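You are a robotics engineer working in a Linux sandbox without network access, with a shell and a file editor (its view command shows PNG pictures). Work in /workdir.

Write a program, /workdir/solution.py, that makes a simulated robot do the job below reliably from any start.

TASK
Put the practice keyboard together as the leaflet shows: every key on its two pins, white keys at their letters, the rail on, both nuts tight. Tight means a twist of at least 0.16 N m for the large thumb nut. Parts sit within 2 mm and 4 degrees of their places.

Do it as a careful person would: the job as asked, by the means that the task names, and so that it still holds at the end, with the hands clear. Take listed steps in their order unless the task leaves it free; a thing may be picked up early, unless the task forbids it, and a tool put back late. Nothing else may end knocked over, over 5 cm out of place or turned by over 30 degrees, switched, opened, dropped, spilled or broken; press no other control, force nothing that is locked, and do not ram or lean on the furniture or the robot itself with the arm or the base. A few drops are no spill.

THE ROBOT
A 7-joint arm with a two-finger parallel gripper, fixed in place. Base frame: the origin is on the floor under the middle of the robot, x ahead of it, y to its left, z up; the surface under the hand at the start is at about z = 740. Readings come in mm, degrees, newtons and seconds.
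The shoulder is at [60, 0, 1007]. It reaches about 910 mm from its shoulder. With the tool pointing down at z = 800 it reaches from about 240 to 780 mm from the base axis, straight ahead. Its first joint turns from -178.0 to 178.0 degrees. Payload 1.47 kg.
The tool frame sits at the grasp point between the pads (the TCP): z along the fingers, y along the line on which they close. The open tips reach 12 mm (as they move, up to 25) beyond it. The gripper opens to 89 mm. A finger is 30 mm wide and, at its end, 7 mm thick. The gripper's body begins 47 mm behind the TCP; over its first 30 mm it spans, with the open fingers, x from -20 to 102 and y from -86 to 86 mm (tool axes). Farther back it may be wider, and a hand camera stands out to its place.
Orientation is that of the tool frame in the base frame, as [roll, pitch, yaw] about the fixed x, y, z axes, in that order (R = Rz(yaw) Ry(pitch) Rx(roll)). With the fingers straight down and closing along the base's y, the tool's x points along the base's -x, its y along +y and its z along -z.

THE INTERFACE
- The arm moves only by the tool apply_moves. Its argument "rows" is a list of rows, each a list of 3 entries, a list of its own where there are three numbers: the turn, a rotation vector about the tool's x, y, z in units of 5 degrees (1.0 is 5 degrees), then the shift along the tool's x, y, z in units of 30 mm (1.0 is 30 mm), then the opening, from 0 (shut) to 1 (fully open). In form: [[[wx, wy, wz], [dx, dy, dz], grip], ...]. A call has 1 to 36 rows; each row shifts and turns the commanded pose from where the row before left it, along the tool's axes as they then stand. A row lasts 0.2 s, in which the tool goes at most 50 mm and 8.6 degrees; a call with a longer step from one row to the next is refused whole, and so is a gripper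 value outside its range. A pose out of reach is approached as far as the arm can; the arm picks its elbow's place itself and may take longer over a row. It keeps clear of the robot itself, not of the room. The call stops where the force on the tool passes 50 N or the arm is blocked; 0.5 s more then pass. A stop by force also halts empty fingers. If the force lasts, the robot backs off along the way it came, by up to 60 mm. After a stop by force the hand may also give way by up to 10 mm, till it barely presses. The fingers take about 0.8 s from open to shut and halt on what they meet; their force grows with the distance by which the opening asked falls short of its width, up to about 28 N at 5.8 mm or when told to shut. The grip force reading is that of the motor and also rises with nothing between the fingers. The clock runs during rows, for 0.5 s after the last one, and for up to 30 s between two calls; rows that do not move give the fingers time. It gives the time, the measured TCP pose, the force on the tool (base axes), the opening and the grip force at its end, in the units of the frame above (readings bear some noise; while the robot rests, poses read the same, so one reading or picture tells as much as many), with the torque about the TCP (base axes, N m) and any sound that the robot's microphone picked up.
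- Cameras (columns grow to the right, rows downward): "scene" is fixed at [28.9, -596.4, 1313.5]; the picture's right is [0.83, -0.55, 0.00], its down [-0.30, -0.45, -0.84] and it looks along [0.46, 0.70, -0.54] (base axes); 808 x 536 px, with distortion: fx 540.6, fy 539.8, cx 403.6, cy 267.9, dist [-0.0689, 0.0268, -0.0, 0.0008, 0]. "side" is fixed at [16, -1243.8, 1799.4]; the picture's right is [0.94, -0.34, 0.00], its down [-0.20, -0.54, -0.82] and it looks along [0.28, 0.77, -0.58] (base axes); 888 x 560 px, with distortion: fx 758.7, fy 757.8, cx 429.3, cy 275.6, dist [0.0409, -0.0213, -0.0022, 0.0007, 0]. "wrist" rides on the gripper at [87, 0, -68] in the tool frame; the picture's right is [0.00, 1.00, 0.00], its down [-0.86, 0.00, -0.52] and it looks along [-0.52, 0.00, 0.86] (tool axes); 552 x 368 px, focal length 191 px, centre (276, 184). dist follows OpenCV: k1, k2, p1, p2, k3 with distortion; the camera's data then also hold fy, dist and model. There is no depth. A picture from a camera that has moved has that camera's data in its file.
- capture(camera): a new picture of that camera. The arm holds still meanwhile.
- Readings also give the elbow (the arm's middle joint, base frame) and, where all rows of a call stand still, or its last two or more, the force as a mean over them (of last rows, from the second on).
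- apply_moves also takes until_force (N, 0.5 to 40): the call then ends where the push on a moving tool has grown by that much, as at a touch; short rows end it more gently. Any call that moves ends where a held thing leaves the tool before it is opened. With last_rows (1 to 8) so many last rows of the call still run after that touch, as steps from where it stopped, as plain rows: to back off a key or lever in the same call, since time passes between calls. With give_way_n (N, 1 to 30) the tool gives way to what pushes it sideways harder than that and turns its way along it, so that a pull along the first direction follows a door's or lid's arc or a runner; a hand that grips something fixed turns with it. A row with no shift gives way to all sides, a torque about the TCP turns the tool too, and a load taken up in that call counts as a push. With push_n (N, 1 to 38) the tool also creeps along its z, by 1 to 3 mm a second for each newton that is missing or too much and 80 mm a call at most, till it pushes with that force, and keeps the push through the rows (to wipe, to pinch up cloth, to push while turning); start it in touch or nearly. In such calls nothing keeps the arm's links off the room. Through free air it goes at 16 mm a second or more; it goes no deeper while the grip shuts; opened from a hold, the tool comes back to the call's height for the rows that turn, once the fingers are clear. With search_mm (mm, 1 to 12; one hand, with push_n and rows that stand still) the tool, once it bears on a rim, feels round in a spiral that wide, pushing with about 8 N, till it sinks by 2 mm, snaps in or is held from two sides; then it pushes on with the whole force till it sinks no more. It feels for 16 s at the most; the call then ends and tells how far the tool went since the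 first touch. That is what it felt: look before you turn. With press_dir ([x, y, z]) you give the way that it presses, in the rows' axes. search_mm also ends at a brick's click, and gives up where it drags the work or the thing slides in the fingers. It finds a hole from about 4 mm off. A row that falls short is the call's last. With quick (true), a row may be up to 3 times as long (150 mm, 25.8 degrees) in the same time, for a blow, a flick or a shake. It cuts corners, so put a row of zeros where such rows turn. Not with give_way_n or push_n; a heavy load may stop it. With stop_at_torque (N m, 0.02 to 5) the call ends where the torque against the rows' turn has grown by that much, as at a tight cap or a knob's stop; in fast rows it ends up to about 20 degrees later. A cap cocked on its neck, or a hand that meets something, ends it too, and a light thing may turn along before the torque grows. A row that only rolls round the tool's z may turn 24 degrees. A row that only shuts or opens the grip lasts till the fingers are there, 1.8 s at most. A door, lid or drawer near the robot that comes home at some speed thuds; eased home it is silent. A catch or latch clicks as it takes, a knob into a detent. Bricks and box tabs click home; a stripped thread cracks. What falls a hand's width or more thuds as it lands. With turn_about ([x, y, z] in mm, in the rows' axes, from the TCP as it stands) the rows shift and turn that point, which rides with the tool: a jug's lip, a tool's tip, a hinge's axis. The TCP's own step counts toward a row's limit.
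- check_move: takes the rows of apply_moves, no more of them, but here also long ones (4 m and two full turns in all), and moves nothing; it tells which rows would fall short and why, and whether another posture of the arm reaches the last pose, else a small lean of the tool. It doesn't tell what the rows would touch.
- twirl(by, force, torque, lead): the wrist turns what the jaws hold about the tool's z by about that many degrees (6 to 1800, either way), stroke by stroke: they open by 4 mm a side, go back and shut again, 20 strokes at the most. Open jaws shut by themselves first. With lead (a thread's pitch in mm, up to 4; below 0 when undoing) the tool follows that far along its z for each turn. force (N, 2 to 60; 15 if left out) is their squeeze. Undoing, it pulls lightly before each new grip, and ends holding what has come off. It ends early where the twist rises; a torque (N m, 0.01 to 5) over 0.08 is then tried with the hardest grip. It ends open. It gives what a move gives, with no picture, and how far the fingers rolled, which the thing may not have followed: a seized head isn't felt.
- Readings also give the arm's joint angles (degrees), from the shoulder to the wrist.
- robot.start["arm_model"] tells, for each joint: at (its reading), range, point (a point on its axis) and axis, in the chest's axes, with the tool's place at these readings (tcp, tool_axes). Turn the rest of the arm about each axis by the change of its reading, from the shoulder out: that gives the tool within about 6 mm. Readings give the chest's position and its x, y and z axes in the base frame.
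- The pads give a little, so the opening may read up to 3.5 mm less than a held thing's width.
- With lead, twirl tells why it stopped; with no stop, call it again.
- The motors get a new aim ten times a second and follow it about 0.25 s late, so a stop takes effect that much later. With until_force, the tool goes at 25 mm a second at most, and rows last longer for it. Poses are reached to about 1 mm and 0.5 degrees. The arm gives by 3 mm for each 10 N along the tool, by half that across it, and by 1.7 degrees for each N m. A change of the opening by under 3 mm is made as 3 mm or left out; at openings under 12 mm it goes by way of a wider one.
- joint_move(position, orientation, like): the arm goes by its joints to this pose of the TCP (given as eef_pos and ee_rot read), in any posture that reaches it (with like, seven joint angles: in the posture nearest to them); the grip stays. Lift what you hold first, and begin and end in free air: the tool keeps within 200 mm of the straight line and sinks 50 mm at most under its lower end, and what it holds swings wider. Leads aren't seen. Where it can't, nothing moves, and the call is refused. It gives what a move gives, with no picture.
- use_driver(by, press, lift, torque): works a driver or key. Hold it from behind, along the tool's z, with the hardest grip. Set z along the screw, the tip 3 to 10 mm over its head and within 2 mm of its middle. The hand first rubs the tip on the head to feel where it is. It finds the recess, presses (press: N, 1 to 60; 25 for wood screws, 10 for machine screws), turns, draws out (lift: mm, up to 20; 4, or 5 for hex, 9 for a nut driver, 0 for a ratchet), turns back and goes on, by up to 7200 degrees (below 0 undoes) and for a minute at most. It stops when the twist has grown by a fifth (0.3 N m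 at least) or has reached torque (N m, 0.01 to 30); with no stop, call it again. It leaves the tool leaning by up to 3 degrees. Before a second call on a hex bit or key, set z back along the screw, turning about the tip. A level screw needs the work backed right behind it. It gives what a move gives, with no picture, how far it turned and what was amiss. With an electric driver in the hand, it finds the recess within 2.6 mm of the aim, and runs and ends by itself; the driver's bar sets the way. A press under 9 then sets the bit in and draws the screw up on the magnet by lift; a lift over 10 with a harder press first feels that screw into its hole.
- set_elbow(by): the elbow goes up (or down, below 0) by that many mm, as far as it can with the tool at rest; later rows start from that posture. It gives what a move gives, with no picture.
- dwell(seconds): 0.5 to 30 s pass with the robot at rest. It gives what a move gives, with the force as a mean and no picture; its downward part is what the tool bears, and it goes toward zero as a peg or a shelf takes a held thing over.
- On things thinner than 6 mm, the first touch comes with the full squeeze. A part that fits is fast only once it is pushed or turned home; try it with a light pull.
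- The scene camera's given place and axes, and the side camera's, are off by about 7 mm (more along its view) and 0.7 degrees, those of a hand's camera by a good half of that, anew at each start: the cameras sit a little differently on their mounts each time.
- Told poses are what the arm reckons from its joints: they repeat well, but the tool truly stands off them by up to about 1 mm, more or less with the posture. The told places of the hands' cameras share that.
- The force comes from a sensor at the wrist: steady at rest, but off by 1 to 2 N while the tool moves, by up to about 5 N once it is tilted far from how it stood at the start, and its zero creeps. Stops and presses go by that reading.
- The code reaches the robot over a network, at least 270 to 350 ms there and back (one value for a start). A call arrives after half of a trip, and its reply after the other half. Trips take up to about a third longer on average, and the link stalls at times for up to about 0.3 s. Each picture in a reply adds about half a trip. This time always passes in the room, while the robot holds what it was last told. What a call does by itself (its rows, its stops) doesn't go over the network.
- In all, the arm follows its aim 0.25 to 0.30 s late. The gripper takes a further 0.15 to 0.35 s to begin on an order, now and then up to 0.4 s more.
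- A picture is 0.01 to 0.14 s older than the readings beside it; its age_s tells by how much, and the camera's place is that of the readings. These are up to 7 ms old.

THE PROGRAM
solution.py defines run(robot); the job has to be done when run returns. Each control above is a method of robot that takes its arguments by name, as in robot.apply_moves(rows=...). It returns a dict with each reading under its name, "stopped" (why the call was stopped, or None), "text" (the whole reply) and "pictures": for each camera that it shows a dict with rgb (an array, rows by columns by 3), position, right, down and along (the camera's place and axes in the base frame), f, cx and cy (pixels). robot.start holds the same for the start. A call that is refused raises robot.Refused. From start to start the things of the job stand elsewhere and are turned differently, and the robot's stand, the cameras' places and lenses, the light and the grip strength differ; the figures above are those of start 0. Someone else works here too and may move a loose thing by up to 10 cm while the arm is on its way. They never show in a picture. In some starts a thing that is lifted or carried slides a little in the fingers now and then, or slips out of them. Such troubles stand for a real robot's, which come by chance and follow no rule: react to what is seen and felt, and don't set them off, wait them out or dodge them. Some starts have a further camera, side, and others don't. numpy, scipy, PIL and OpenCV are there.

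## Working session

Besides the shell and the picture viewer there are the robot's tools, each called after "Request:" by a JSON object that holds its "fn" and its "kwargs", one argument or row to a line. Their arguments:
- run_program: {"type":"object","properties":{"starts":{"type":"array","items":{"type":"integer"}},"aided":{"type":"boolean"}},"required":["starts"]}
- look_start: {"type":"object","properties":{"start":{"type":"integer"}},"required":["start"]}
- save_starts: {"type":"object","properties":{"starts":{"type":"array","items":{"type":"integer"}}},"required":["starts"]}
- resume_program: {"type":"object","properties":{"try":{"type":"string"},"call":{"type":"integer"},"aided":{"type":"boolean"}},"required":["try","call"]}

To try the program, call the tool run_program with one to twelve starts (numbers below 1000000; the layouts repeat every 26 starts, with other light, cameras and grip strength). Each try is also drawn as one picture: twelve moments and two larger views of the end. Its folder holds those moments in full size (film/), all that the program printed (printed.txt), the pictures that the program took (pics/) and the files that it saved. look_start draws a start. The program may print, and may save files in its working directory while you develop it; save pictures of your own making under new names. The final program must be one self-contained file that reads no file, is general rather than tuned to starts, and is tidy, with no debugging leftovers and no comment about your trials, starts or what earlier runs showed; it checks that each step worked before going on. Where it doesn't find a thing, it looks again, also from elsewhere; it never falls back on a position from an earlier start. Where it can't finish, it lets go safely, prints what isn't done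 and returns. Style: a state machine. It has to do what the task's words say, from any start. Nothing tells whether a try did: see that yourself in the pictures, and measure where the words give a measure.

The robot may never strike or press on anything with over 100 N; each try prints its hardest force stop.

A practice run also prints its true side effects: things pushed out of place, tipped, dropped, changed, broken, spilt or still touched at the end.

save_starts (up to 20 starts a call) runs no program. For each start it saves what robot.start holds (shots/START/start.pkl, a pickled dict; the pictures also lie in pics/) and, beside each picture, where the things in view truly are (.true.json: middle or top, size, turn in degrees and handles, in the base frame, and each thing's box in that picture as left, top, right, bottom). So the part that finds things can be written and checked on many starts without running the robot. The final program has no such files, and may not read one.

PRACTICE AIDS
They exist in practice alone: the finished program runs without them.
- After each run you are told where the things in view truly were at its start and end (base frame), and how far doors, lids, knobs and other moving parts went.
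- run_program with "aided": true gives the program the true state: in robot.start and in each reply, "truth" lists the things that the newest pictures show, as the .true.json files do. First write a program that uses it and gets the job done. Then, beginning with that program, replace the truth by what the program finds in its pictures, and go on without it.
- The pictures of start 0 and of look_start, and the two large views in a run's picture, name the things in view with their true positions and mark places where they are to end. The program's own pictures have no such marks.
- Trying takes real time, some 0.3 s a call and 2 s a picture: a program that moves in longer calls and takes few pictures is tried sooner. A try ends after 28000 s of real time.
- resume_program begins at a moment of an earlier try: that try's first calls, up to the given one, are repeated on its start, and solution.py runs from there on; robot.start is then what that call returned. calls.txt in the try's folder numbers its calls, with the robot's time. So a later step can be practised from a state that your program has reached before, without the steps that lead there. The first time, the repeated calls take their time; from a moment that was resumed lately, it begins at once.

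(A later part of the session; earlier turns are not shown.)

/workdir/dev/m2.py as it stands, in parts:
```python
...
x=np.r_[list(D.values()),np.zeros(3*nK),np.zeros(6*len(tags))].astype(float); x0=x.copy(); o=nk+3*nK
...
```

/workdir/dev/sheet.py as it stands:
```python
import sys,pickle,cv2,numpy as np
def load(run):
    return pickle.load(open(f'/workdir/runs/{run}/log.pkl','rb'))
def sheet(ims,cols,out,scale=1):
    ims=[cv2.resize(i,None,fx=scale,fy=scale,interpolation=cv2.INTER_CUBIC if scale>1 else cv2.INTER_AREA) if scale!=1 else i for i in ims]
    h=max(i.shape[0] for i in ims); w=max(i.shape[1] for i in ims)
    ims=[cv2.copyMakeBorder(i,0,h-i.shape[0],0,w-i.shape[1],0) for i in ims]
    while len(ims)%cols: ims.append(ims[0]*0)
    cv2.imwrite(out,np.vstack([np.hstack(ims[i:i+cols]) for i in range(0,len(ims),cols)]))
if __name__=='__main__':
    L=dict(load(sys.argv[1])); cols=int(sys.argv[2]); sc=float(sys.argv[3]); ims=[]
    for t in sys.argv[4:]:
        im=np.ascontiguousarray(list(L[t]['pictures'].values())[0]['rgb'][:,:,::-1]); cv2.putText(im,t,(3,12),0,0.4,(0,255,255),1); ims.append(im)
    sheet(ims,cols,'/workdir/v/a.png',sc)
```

View /workdir/v/b.png

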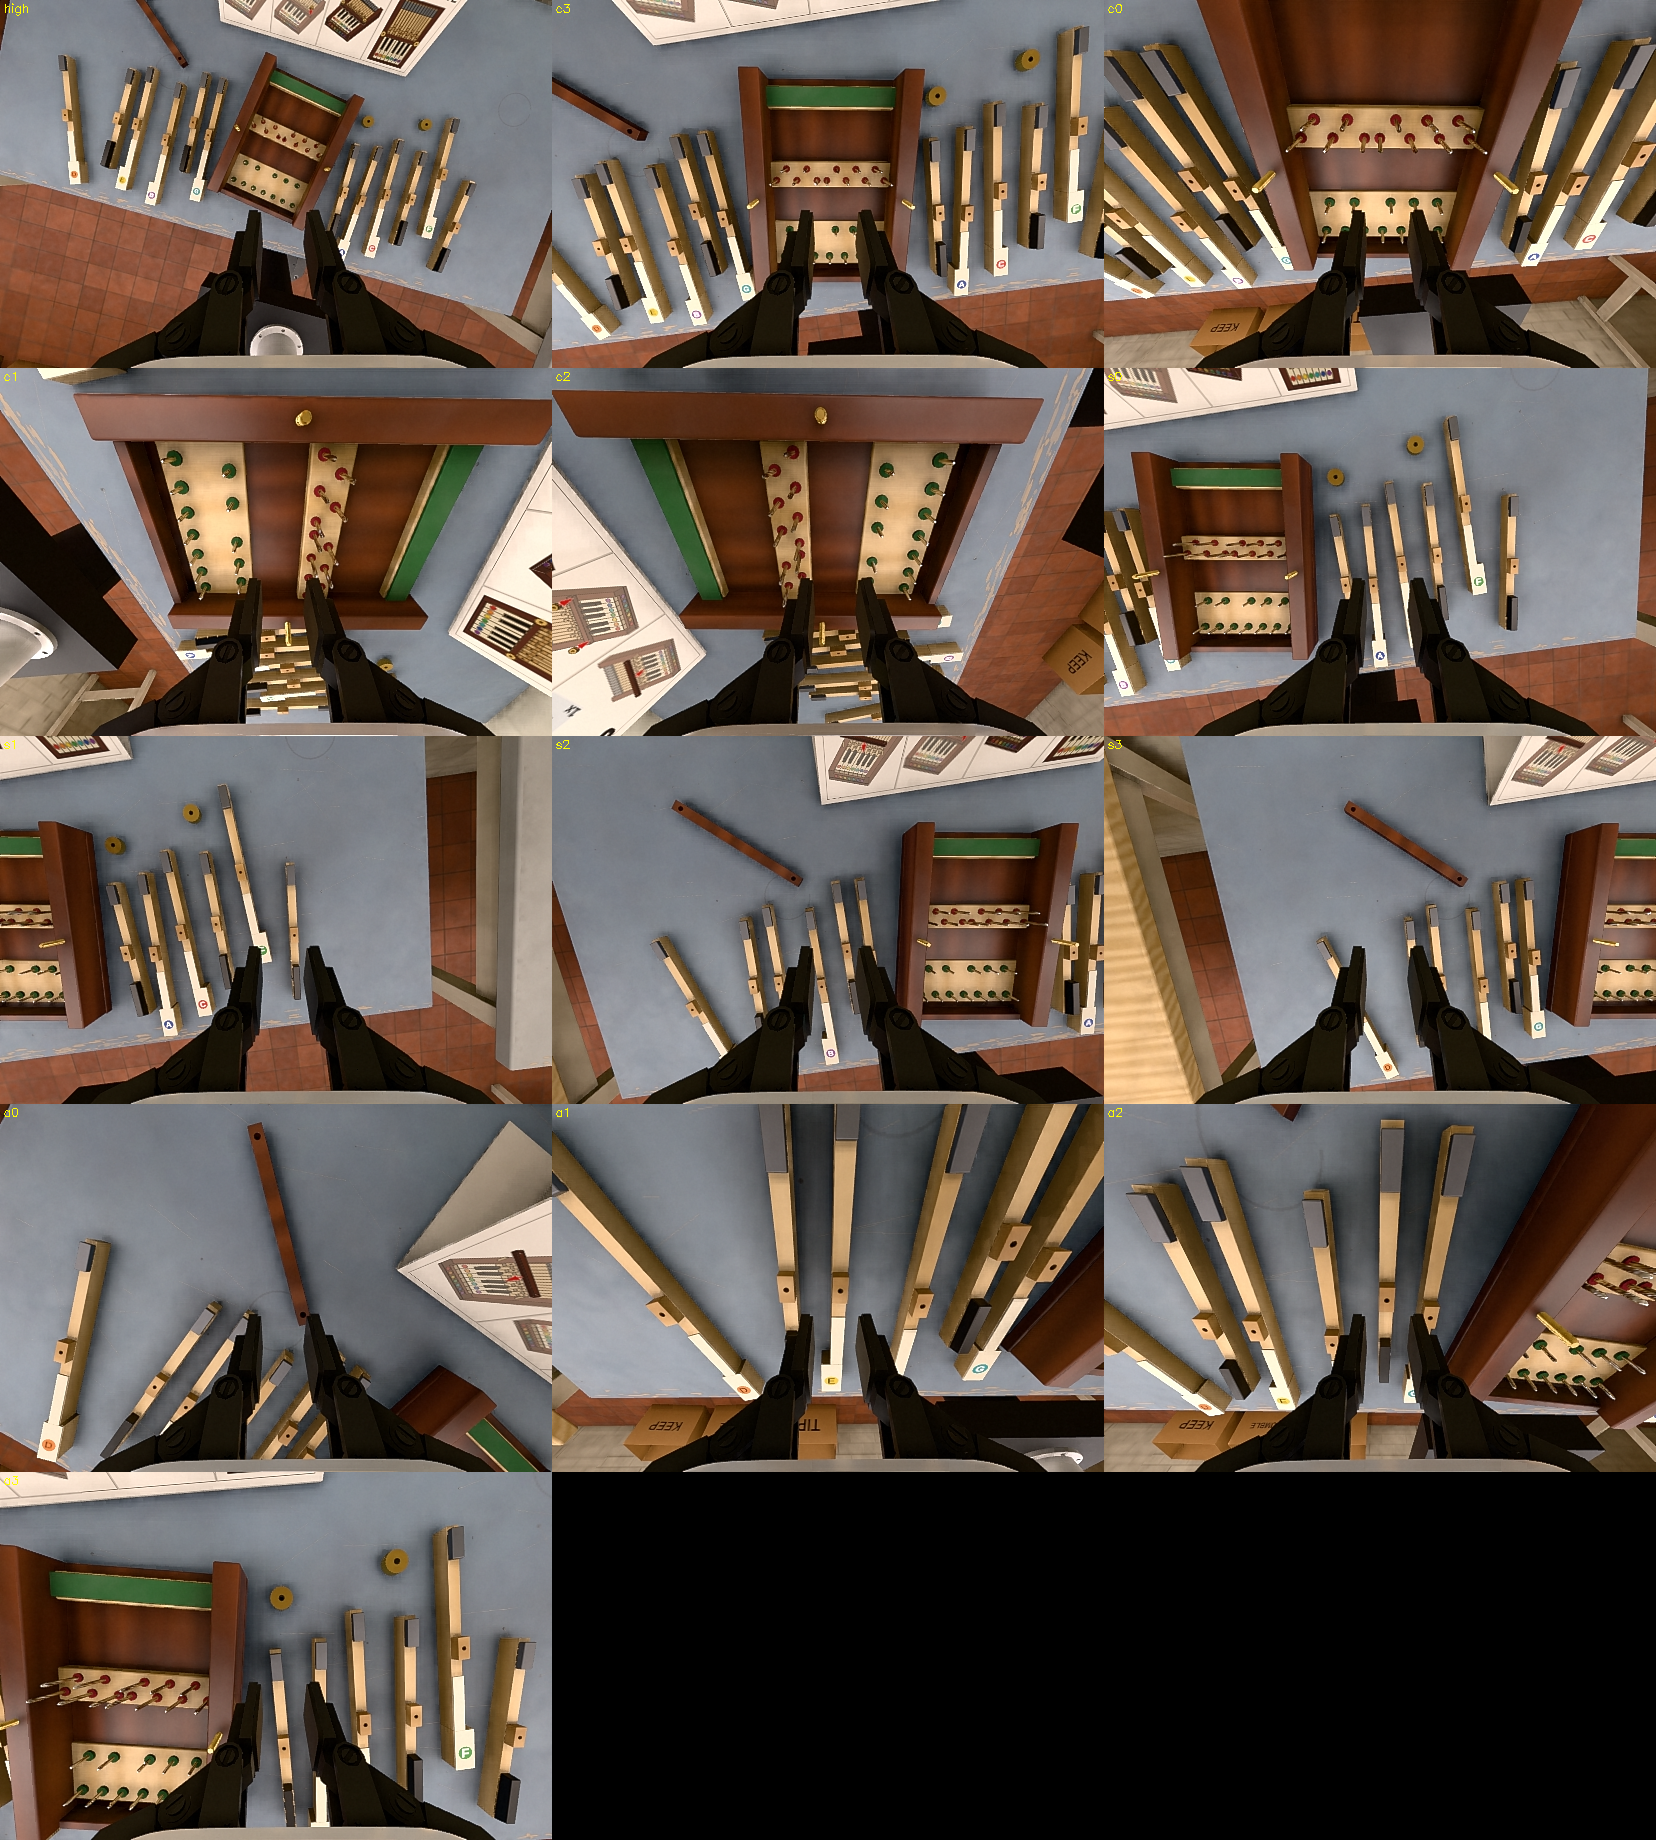

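View /workdir/v/a.png

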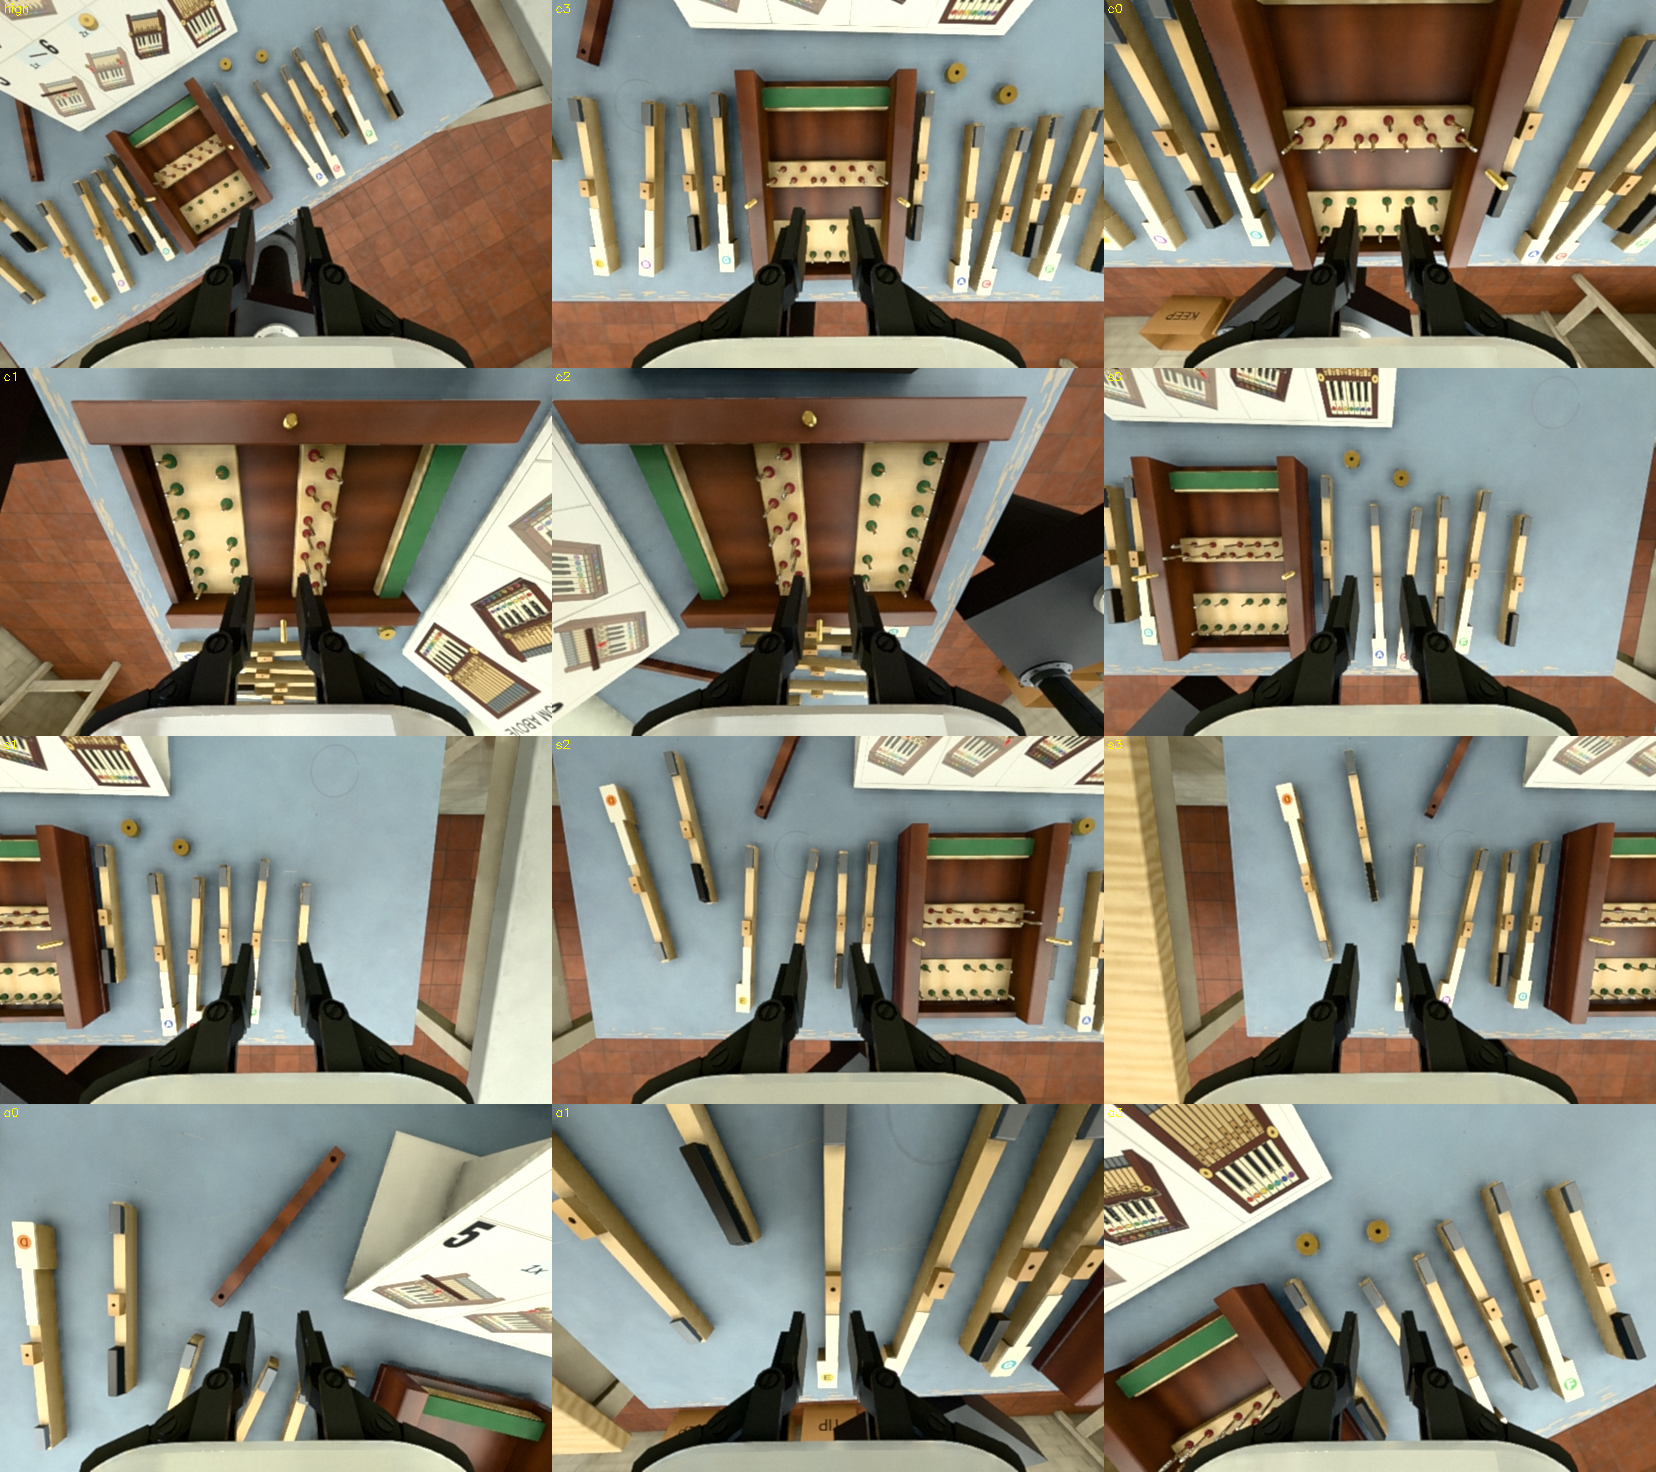

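```bash
cd /workdir/dev; cat m2.py; cat > lay.py <<'E'
import json,numpy as np,math
for s in range(26):
    T={}
    import glob
    th=None
    best=[]
    for f in glob.glob(f'/workdir/shots/{s}/pics/*.true.json'):
        t=json.load(open(f))['things']
        if len(t)>len(best): best=t
    fr=[t for t in best if t['name']=='key frame'][0]; h=math.radians(fr['yaw']+90); c=np.array(fr['centre'][:2])
    R=np.array([[math.cos(h),-math.sin(h)],[math.sin(h),math.cos(h)]])
    o=[]
    for t in best:
        if t is fr: continue
        p=np.array(t['centre'][:2]); uv=R.T@(p-c); r=np.hypot(p[0]-60,p[1]); az=math.degrees(math.atan2(p[1],p[0]-60))
        nm=t['name'].replace('white ','').replace(' key','').replace('black','#').replace('key stop ','').replace('large thumb ','')
        o.append((uv[1],f"{nm}({uv[0]:.0f},{uv[1]:.0f},{(t['yaw']-fr['yaw']+180)%360-180:.0f})"+(f"r{r:.0f}" if r>690 or r<300 else '')))
    print(s,len(best),'fr',c,fr['yaw']+90,' '.join(x[1] for x in sorted(o)))
E
python lay.py
```

```text
from efit import *
R_,G_,B_=np.eye(3); X,Y,Z=np.eye(3)
D=dict(w0=-144,w1=-95.5,w2=-32,hw=11,iz=20,sz=19,wsw=6.2,wsF=6,bsw=6.1,bl=12,bz=27,hr=2.2,l0=92,l1=122,lz=23,lw=5.5,bl0=76,bl1=106,s0=-108,s1=-50,shz=31,shw=5,dr=7.5,du=-124,t1=126,bt1=110,b0=-110)
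KEYS=[('c',479+8,-132+5,2,-4.7),('a',451+8,-77-2,-2,1.68),('f',556+8,-238+5.5,4,-5.04),('#',494,-183,1,0),('#',468,-36,1,0),('#',461,-299,-4,0)]
def rect(a,b,w0,w1,z,w,n=(8,3),ends=(1,1)):
    E=[seg([a+1,w1,z],[b-1,w1,z],Y,w,n=n[0]),seg([a+1,w0,z],[b-1,w0,z],-Y,w,n=n[0])]
    if ends[0]: E.append(seg([a,w0+1.5,z],[a,w1-1.5,z],-X,w,n=n[1]))
    if ends[1]: E.append(seg([b,w0+1.5,z],[b,w1-1.5,z],X,w,n=n[1]))
    return E
def model(d,k):
    E=[]; blk=k[0]=='#'; off=k[4]
    sw=d['bsw'] if blk else d['wsw'] if k[0]=='c' else d['wsF']
    l0,l1=(d['bl0'],d['bl1']) if blk else (d['l0'],d['l1'])
    E+=rect(16,72 if blk else 88,-sw,sw,d['sz'],R_,(16,3),(0,0))
    E+=rect(-d['bl'],d['bl'],-sw,sw,d['bz'],R_,(6,3),(0,0))
    E.append(ring([0,0,d['bz']],d['hr'],-R_,8))
    E.append(seg([l0,-4,d['sz']],[l0,4,d['sz']],-X,-R_,n=4))
    if blk:
        E+=rect(-46,-16,-sw,sw,d['sz'],R_,(8,3),(0,0))
        E.append(seg([d['s1'],-4,d['shz']],[d['s1'],4,d['shz']],X,-R_,n=4))
    else:
        E+=rect(d['w0'],d['w1'],off-d['hw'],off+d['hw'],d['iz'],G_,(10,6),(1,0))
        E+=rect(-93,d['w2'],-sw,sw,d['iz'],G_,(14,3),(0,0))
        E.append(seg([d['w2'],-4,d['iz']],[d['w2'],4,d['iz']],X,B_,n=4))
        E.append(ring([d['du'],off,d['iz']],d['dr'],-(R_+G_+B_)/2,12))
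    return np.vstack(E)
tags=['k0','k1','k2','k3','k4','k5','k6','k7','k10','k11','k12']
keys=list(D); nk=len(keys); nK=len(KEYS)
x=np.r_[list(D.values()),np.zeros(3*nK),np.zeros(6*len(tags))].astype(float); x0=x.copy(); o=nk+3*nK
def world(x):
    d=dict(zip(keys,x))
    return np.vstack([place(model(d,k),rz(k[3]+x[nk+3*j+2]/2),np.array([k[1]+x[nk+3*j],k[2]+x[nk+3*j+1],740])) for j,k in enumerate(KEYS)])
boxes=[]
for reach in (4,3,2,1.5,1.5):
    E=world(x); obs=[]
    for i,t in enumerate(tags):
        v=moved(V[t],x[o+6*i:o+6*i+6]); ok,tg,n,b=measure(v,E,reach)
        facing=((v['c']-E[:,:3])*E[:,6:9]).sum(1)>0
        ok&=~((E[:,9]==-1)&(np.abs(E[:,6])>.99)&np.where(E[:,2]>765,facing,~facing))
        ok&=np.abs(v['c'][1]-E[:,1])<90
        obs.append((ok,tg[ok],n[ok]))
    def res(x):
        E=world(x); r=[]
        for i,(t,(ok,tg,n)) in enumerate(zip(tags,obs)):
            r.append((((proj(moved(V[t],x[o+6*i:o+6*i+6]),E[ok,:3])-tg)*n).sum(1))/.3)
        return np.r_[np.concatenate(r),(x-x0)[:o]/3,x[o:]/.25]
    for it in range(4):
        r=res(x); J=np.array([(res(x+1e-3*e)-r)/1e-3 for e in np.eye(len(x))]).T if it==0 else J
        w=1/(1+(r/1.5)**2); w[-len(x):]=1
        x=x-np.linalg.solve(J.T@(J*w[:,None]),J.T@(w*r))
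    print(reach,np.median(np.abs(r))*.3,len(r))
print({k:round(float(v),2) for k,v in zip(keys,x) if abs(v-D[k])>1e-6}); print(x[o:].reshape(-1,6).std(0),x[o:].reshape(-1,6).mean(0)); print(x[nk:o].reshape(-1,3).round(2))
ims=[];s=6;xr=(-150,140);yr=(-17,17)
for j,t,z in ((0,'k3',0),(0,'k12',23),(3,'k11',23),(3,'k2',31),(3,'k2',19),(5,'k7',19),(5,'k7',31)):
    k=KEYS[j]; i=tags.index(t); v=moved(V[t],x[o+6*i:o+6*i+6]); R=rz(k[3]+x[nk+3*j+2]/2); p=np.array([k[1]+x[nk+3*j],k[2]+x[nk+3*j+1],740+z])
    if z: ims.append(grid(plane(v,p,R[:,0],R[:,1],xr,yr,s),xr,yr,s))
    else: ims.append(grid(plane(v,p+Z*23,R[:,0],R[:,1],xr,yr,s),xr,yr,s))
cv2.imwrite('/workdir/v/a.png',np.vstack(ims))
0 16 fr [527. 119.] -8.0 #(-7,-423,4) f(78,-349,12) #(9,-304,9) nut(174,-268,70) c(-13,-255,10) a(-48,-205,6) #(-37,-162,9) nut(127,-148,135) g(-54,152,9) #(-33,195,10) b(-101,238,9) e(-96,307,8) #(-91,344,6) rail(130,359,-32)r791 d(-137,439,26)r694
1 16 fr [ 310. -287.] -43.0 #(168,-430,-7)r720 f(83,-372,-2) #(41,-309,3) nut(279,-308,57)r744 c(-16,-257,0) nut(185,-205,122) a(5,-205,-5) #(-9,-150,-7) g(51,152,-1) rail(240,183,-180) #(7,196,-2) b(4,246,-3) e(-4,317,3) #(63,372,-4) d(125,465,-27)
2 16 fr [359. 449.] 42.0 #(-9,-445,13) f(19,-364,6) #(18,-322,2) nut(179,-276,-8)r716 c(4,-254,-2) a(-39,-194,1) nut(198,-157,9)r721 #(-13,-149,3) g(-65,171,1) #(-32,212,3) b(-59,252,6) rail(151,290,12)r795 e(-81,312,3) #(-105,375,5) d(-62,458,-5)r750
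3 16 fr [320. 344.] 49.0 #(81,-457,-20) f(-31,-370,-2) nut(206,-324,2)r701 #(48,-312,-4) c(-8,-251,-7) nut(159,-201,106) a(-13,-195,-3) #(-19,-149,-7) g(-11,153,-7) #(-7,205,-8) b(-5,257,-8) rail(310,270,-114)r798 e(25,309,-6) #(116,374,-17) d(141,452,-4)r747
4 16 fr [323. 414.] 41.0 #(60,-472,-1) f(23,-373,10) #(22,-322,2) c(-44,-270,3) nut(208,-260,-91) a(-55,-210,7) nut(175,-186,172) #(33,-154,7) g(-51,167,2) #(-71,214,6) b(-86,261,5) rail(111,285,4)r720 e(-53,314,7) #(-83,357,2) d(-64,437,14)r706
5 16 fr [452. 343.] 50.0 #(3,-461,152)r749 f(-89,-364,-7) #(-23,-316,-3) c(-88,-268,-2) nut(179,-226,2)r758 nut(223,-224,165)r798 a(-48,-220,-3) #(26,-176,-8) g(-6,172,-5) #(-30,210,-4) rail(167,251,-7)r703 b(-31,276,-6) e(7,315,-6) #(-50,373,-8) d(-20,461,-22)
6 16 fr [370. 301.] 45.0 #(-20,-444,19) f(-19,-343,6) #(19,-269,-2) c(-9,-228,2) nut(267,-206,179)r730 nut(191,-201,-176) a(19,-170,0) #(25,-136,0) g(2,158,-9) rail(228,165,4) #(-4,227,-5) b(15,282,3) e(-25,339,-3) #(16,388,1) d(-1,466,-13)
7 16 fr [284. 397.] 48.0 #(88,-462,-3) f(-52,-365,2) #(2,-321,-3) c(27,-275,-9) nut(240,-232,55)r698 a(29,-211,-3) #(10,-151,4) nut(215,-128,-1) rail(220,151,7)r710 g(-9,171,1) #(-65,221,-2) b(4,258,-4) e(-2,306,1) #(37,352,-3) d(74,459,-32)r762
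8 16 fr [386. 336.] 40.0 #(3,-440,23) f(-6,-356,0) nut(174,-295,141) #(-18,-294,7) c(-21,-249,2) nut(198,-247,-86)r693 a(-18,-202,5) #(-27,-156,7) g(-40,152,7) #(-86,191,4) rail(150,259,12) b(-58,264,13) e(-70,328,4) #(-126,393,-6) d(-32,515,-15)r711
9 16 fr [408. 379.] 41.0 #(11,-469,-19) f(59,-359,1) #(3,-321,3) c(33,-273,0) a(-48,-229,2) nut(249,-209,151)r775 nut(172,-205,90)r699 #(57,-142,1) g(-43,144,4) #(-82,176,4) b(-30,231,4) rail(141,270,3)r730 e(-55,296,4) #(-35,360,2) d(16,403,5)r701
10 16 fr [504. 110.] 0.0 #(-73,-440,5) f(-39,-368,-2) #(-65,-300,14) c(-13,-239,0) a(-28,-189,2) nut(298,-148,-5)r743 #(-26,-140,2) nut(194,-110,-31) g(-37,162,4) #(-3,205,0) b(-28,254,-2) rail(174,276,-2)r729 e(-27,323,-2) #(-57,376,-1) d(-25,431,-2)
11 16 fr [411. 383.] 43.0 #(-45,-459,-3) f(20,-379,-2) #(-0,-321,2) nut(148,-300,25)r715 c(-35,-288,2) a(-47,-247,2) nut(129,-219,-9) #(16,-167,4) g(-42,142,2) #(16,192,3) b(-64,241,-4) rail(170,244,172)r744 e(-67,300,5) #(-66,359,-7) d(18,500,24)r761
12 16 fr [377. 347.] 42.0 #(132,-454,7)r726 f(32,-374,2) #(83,-320,-1) nut(189,-262,-6)r692 c(-5,-255,3) a(73,-199,3) #(57,-152,9) nut(208,-95,-52) g(4,145,3) #(26,197,6) b(11,247,6) rail(194,259,0)r728 e(-4,301,1) #(37,367,-6) d(71,514,-5)r777
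13 16 fr [467.  67.] -6.0 #(-5,-440,11) f(73,-365,5) #(45,-295,12) c(-1,-250,9) nut(171,-222,15) a(-18,-191,6) #(-9,-155,7) nut(173,-139,61) g(-81,168,6) #(-23,216,4) b(-100,262,6) rail(132,274,2) e(-82,304,6) #(-107,341,5) d(-120,447,12)
14 16 fr [457. -80.] 4.0 #(-70,-506,-30)r692 f(-14,-377,5) #(36,-321,-3) c(-56,-270,-6) nut(133,-256,19) a(-45,-225,-4) nut(221,-214,44)r690 #(40,-169,-13) g(-5,169,-7) #(-15,211,-4) rail(209,227,-2) b(-14,266,-4) e(-4,315,0) #(-15,368,-7) d(80,416,0)
15 16 fr [406. 304.] 45.0 #(165,-438,4)r780 f(-26,-374,1) #(37,-324,-2) c(-21,-259,2) nut(203,-244,92)r717 a(-47,-201,-2) nut(197,-161,-81) #(37,-154,0) g(-18,165,0) #(13,210,3) rail(170,258,0) b(-40,260,3) e(-18,315,-3) #(-35,363,-1) d(78,467,-13)r694
16 16 fr [415.   9.] 0.0 #(-6,-438,-9) f(33,-341,0) #(-1,-284,-6) nut(219,-264,-16) c(-16,-237,1) a(-1,-188,1) nut(210,-177,62) #(41,-138,1) g(58,137,0) #(29,203,4) b(-13,256,1) rail(190,321,-168) e(-10,336,6) #(71,474,-4) d(80,548,4)r707
17 16 fr [457.  76.] 3.0 #(-19,-425,-13) f(-49,-364,-6) #(-24,-316,-3) c(-42,-276,-6) nut(214,-251,8) a(-28,-225,-4) #(-81,-171,5) nut(186,-104,-158) g(-12,159,-7) #(4,201,-3) b(-17,252,1) rail(189,313,-170)r694 e(-28,318,0) #(-48,392,10) d(152,490,-20)r776
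18 16 fr [417. -25.] -2.0 #(148,-422,0) f(7,-368,2) #(17,-309,4) nut(247,-299,167) c(73,-266,3) a(-7,-213,-1) nut(214,-186,-125) #(112,-143,0) g(-10,149,-1) #(19,192,1) rail(237,233,3) b(-18,242,4) e(-3,317,4) #(20,359,2) d(6,419,12)
19 16 fr [386. 321.] 45.0 #(64,-445,-1) f(83,-363,-2) #(-51,-304,3) nut(283,-274,107)r791 nut(147,-270,-62) c(-27,-246,-7) a(-28,-177,-1) #(-49,-133,2) g(-35,167,9) #(1,223,0) rail(148,243,5) b(-37,276,0) e(-43,336,-1) #(37,404,7) d(-30,503,18)
20 16 fr [442. 272.] 46.0 #(-39,-443,-4) f(-27,-375,-7) #(-10,-321,-1) c(-53,-273,-6) nut(128,-256,-113) a(-47,-216,2) nut(156,-180,-70) #(21,-138,-1) g(-3,154,-3) #(9,198,-2) b(-10,268,-10) rail(271,275,-116)r756 e(-6,352,-5) #(150,425,10)r699 d(80,511,-169)
21 16 fr [470. 128.] -3.0 #(9,-466,21) f(-46,-366,-1) #(61,-299,1) nut(204,-260,-76) c(18,-257,3) a(-50,-221,2) nut(213,-198,-23) #(-33,-154,3) g(-51,150,7) #(-69,195,2) b(-64,244,7) e(-86,292,3) rail(128,312,0)r703 #(-76,333,5) d(-52,420,-10)
22 16 fr [405. 344.] 45.0 #(-46,-466,31) f(-25,-348,-2) #(-33,-305,-2) nut(189,-261,-24)r725 c(-59,-250,-3) nut(197,-207,49)r715 a(-32,-180,0) #(1,-134,2) g(-81,146,1) #(-34,195,2) b(-38,259,-1) rail(143,284,-4)r691 e(-50,336,1) #(-80,381,-3) d(8,472,-16)
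23 16 fr [404. 339.] 44.0 #(158,-424,3)r766 f(33,-343,1) #(15,-297,6) nut(206,-292,-33)r746 c(2,-240,5) a(-7,-186,0) nut(163,-169,-28) #(-58,-145,3) g(-27,162,7) #(-23,224,3) b(-30,271,2) rail(201,291,13)r745 e(6,330,7) #(-21,391,2) d(50,491,153)r728
24 16 fr [360. 387.] 37.0 #(34,-466,1) f(23,-364,8) #(-2,-314,9) c(-4,-261,15) nut(183,-239,-14) a(-9,-205,8) #(-57,-165,9) nut(208,-71,-42) g(-83,161,7) #(-57,202,8) b(-106,231,7) e(-101,295,9) rail(128,308,9)r742 #(-115,338,4) d(0,461,20)r755
25 16 fr [425.  69.] -3.0 #(30,-461,-4) f(62,-364,3) #(-17,-321,5) c(11,-264,6) nut(249,-237,-85) a(-30,-199,4) #(43,-158,5) nut(194,-143,19) g(-61,158,7) #(-36,218,3) b(-60,261,2) rail(150,297,-6) e(-89,313,-2) #(-34,379,5) d(21,446,8)
```

```bash
cd /workdir/dev; python - <<'E'
from sheet import *
L=load('005_start20'); t,d=L[2]; print(t,{k:(v if k!='pictures' else {a:b for a,b in v['wrist'].items() if a!='rgb'}) for k,v in d.items()})
import json,glob
S=set()
for f in glob.glob('/workdir/shots/*/pics/*.true.json'):
    for t in json.load(open(f))['things']: S.add((t['name'],tuple(t['size']),tuple(t['foot_top_z'])))
for s in sorted(S): print(s)
E
python sheet.py 004_start0 3 1 g1.0 g0.6 g0.31 g0.0 held0 held1 held2 pre1 pre3 2>&1 | tail -1; python -c "
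import sys; sys.path.insert(0,'/workdir/dev')
from sheet import *
print([t for t,_ in load('004_start0')]); print([t for t,_ in load('003_start0')])"
```

```text
c0 {'pictures': {'position': array([488.3, 319.9, 938.2]), 'right': array([ 0.7168, -0.6972,  0.0012]), 'down': array([-0.598 , -0.6139,  0.5153]), 'along': array([-0.3585, -0.3701, -0.8571]), 'f': 191.3, 'cx': 276.0, 'cy': 184.0, 'age_s': 0.113}, 'eef_pos': [427.9, 257.2, 870.0], 'ee_rot': [179.9, -0.1, 45.8], 'opening': 27.2, 'q': [29.9, 3.6, 5.2, 129.9, -0.6, 46.4, -10.4]}
('black key', (12.0, 220.0, 31.0), (740.0, 771.0))
('key frame', (216.0, 296.0, 78.0), (740.0, 817.0))
('key stop rail', (216.0, 15.0, 14.0), (740.0, 754.0))
('large thumb nut', (25.0, 25.0, 12.0), (740.0, 752.0))
('white a key', (22.0, 271.0, 27.0), (740.0, 767.0))
('white b key', (22.0, 271.0, 27.0), (740.0, 767.0))
('white c key', (22.0, 271.0, 27.0), (740.0, 767.0))
('white d key', (22.0, 271.0, 27.0), (740.0, 767.0))
('white e key', (22.0, 271.0, 27.0), (740.0, 767.0))
('white f key', (22.0, 271.0, 27.0), (740.0, 767.0))
('white g key', (22.0, 271.0, 27.0), (740.0, 767.0))
KeyError: 'g0.31'
['g1.0', 'g0.6', 'g0.35', 'g0.25', 'g0.18', 'g0.135', 'g0.0', 'pre1', 'pre2', 'pre3', 'held0', 'held1', 'held2', 'sc0', 'under2', 'underw2']
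['f0', 'f1', 'f2', 'f3', 'f4', 'f5', 'f6', 'f7', 'f8', 'f9', 'f10', 'f11', 'f12', 'f13', 'f14', 'f15', 'f16', 'f17', 'f18', 'f19', 'f20', 'f21', 'f22', 'f23', 'f24', 'f25', 'f26', 'f27', 'k0', 'k1', 'k2', 'k3', 'k4', 'k5', 'k6', 'k7', 'k8', 'k9', 'k10', 'k11', 'k12', 'k13', 'k14', 'k15', 'k16', 'k17', 'k18', 'k19', 'k20', 'k21', 'k22', 'k23']
```

```bash
cd /workdir/dev; python sheet.py 004_start0 3 1 g1.0 g0.6 g0.35 g0.0 held0 held1 held2 pre1 pre3
```

```text
(no output)
```

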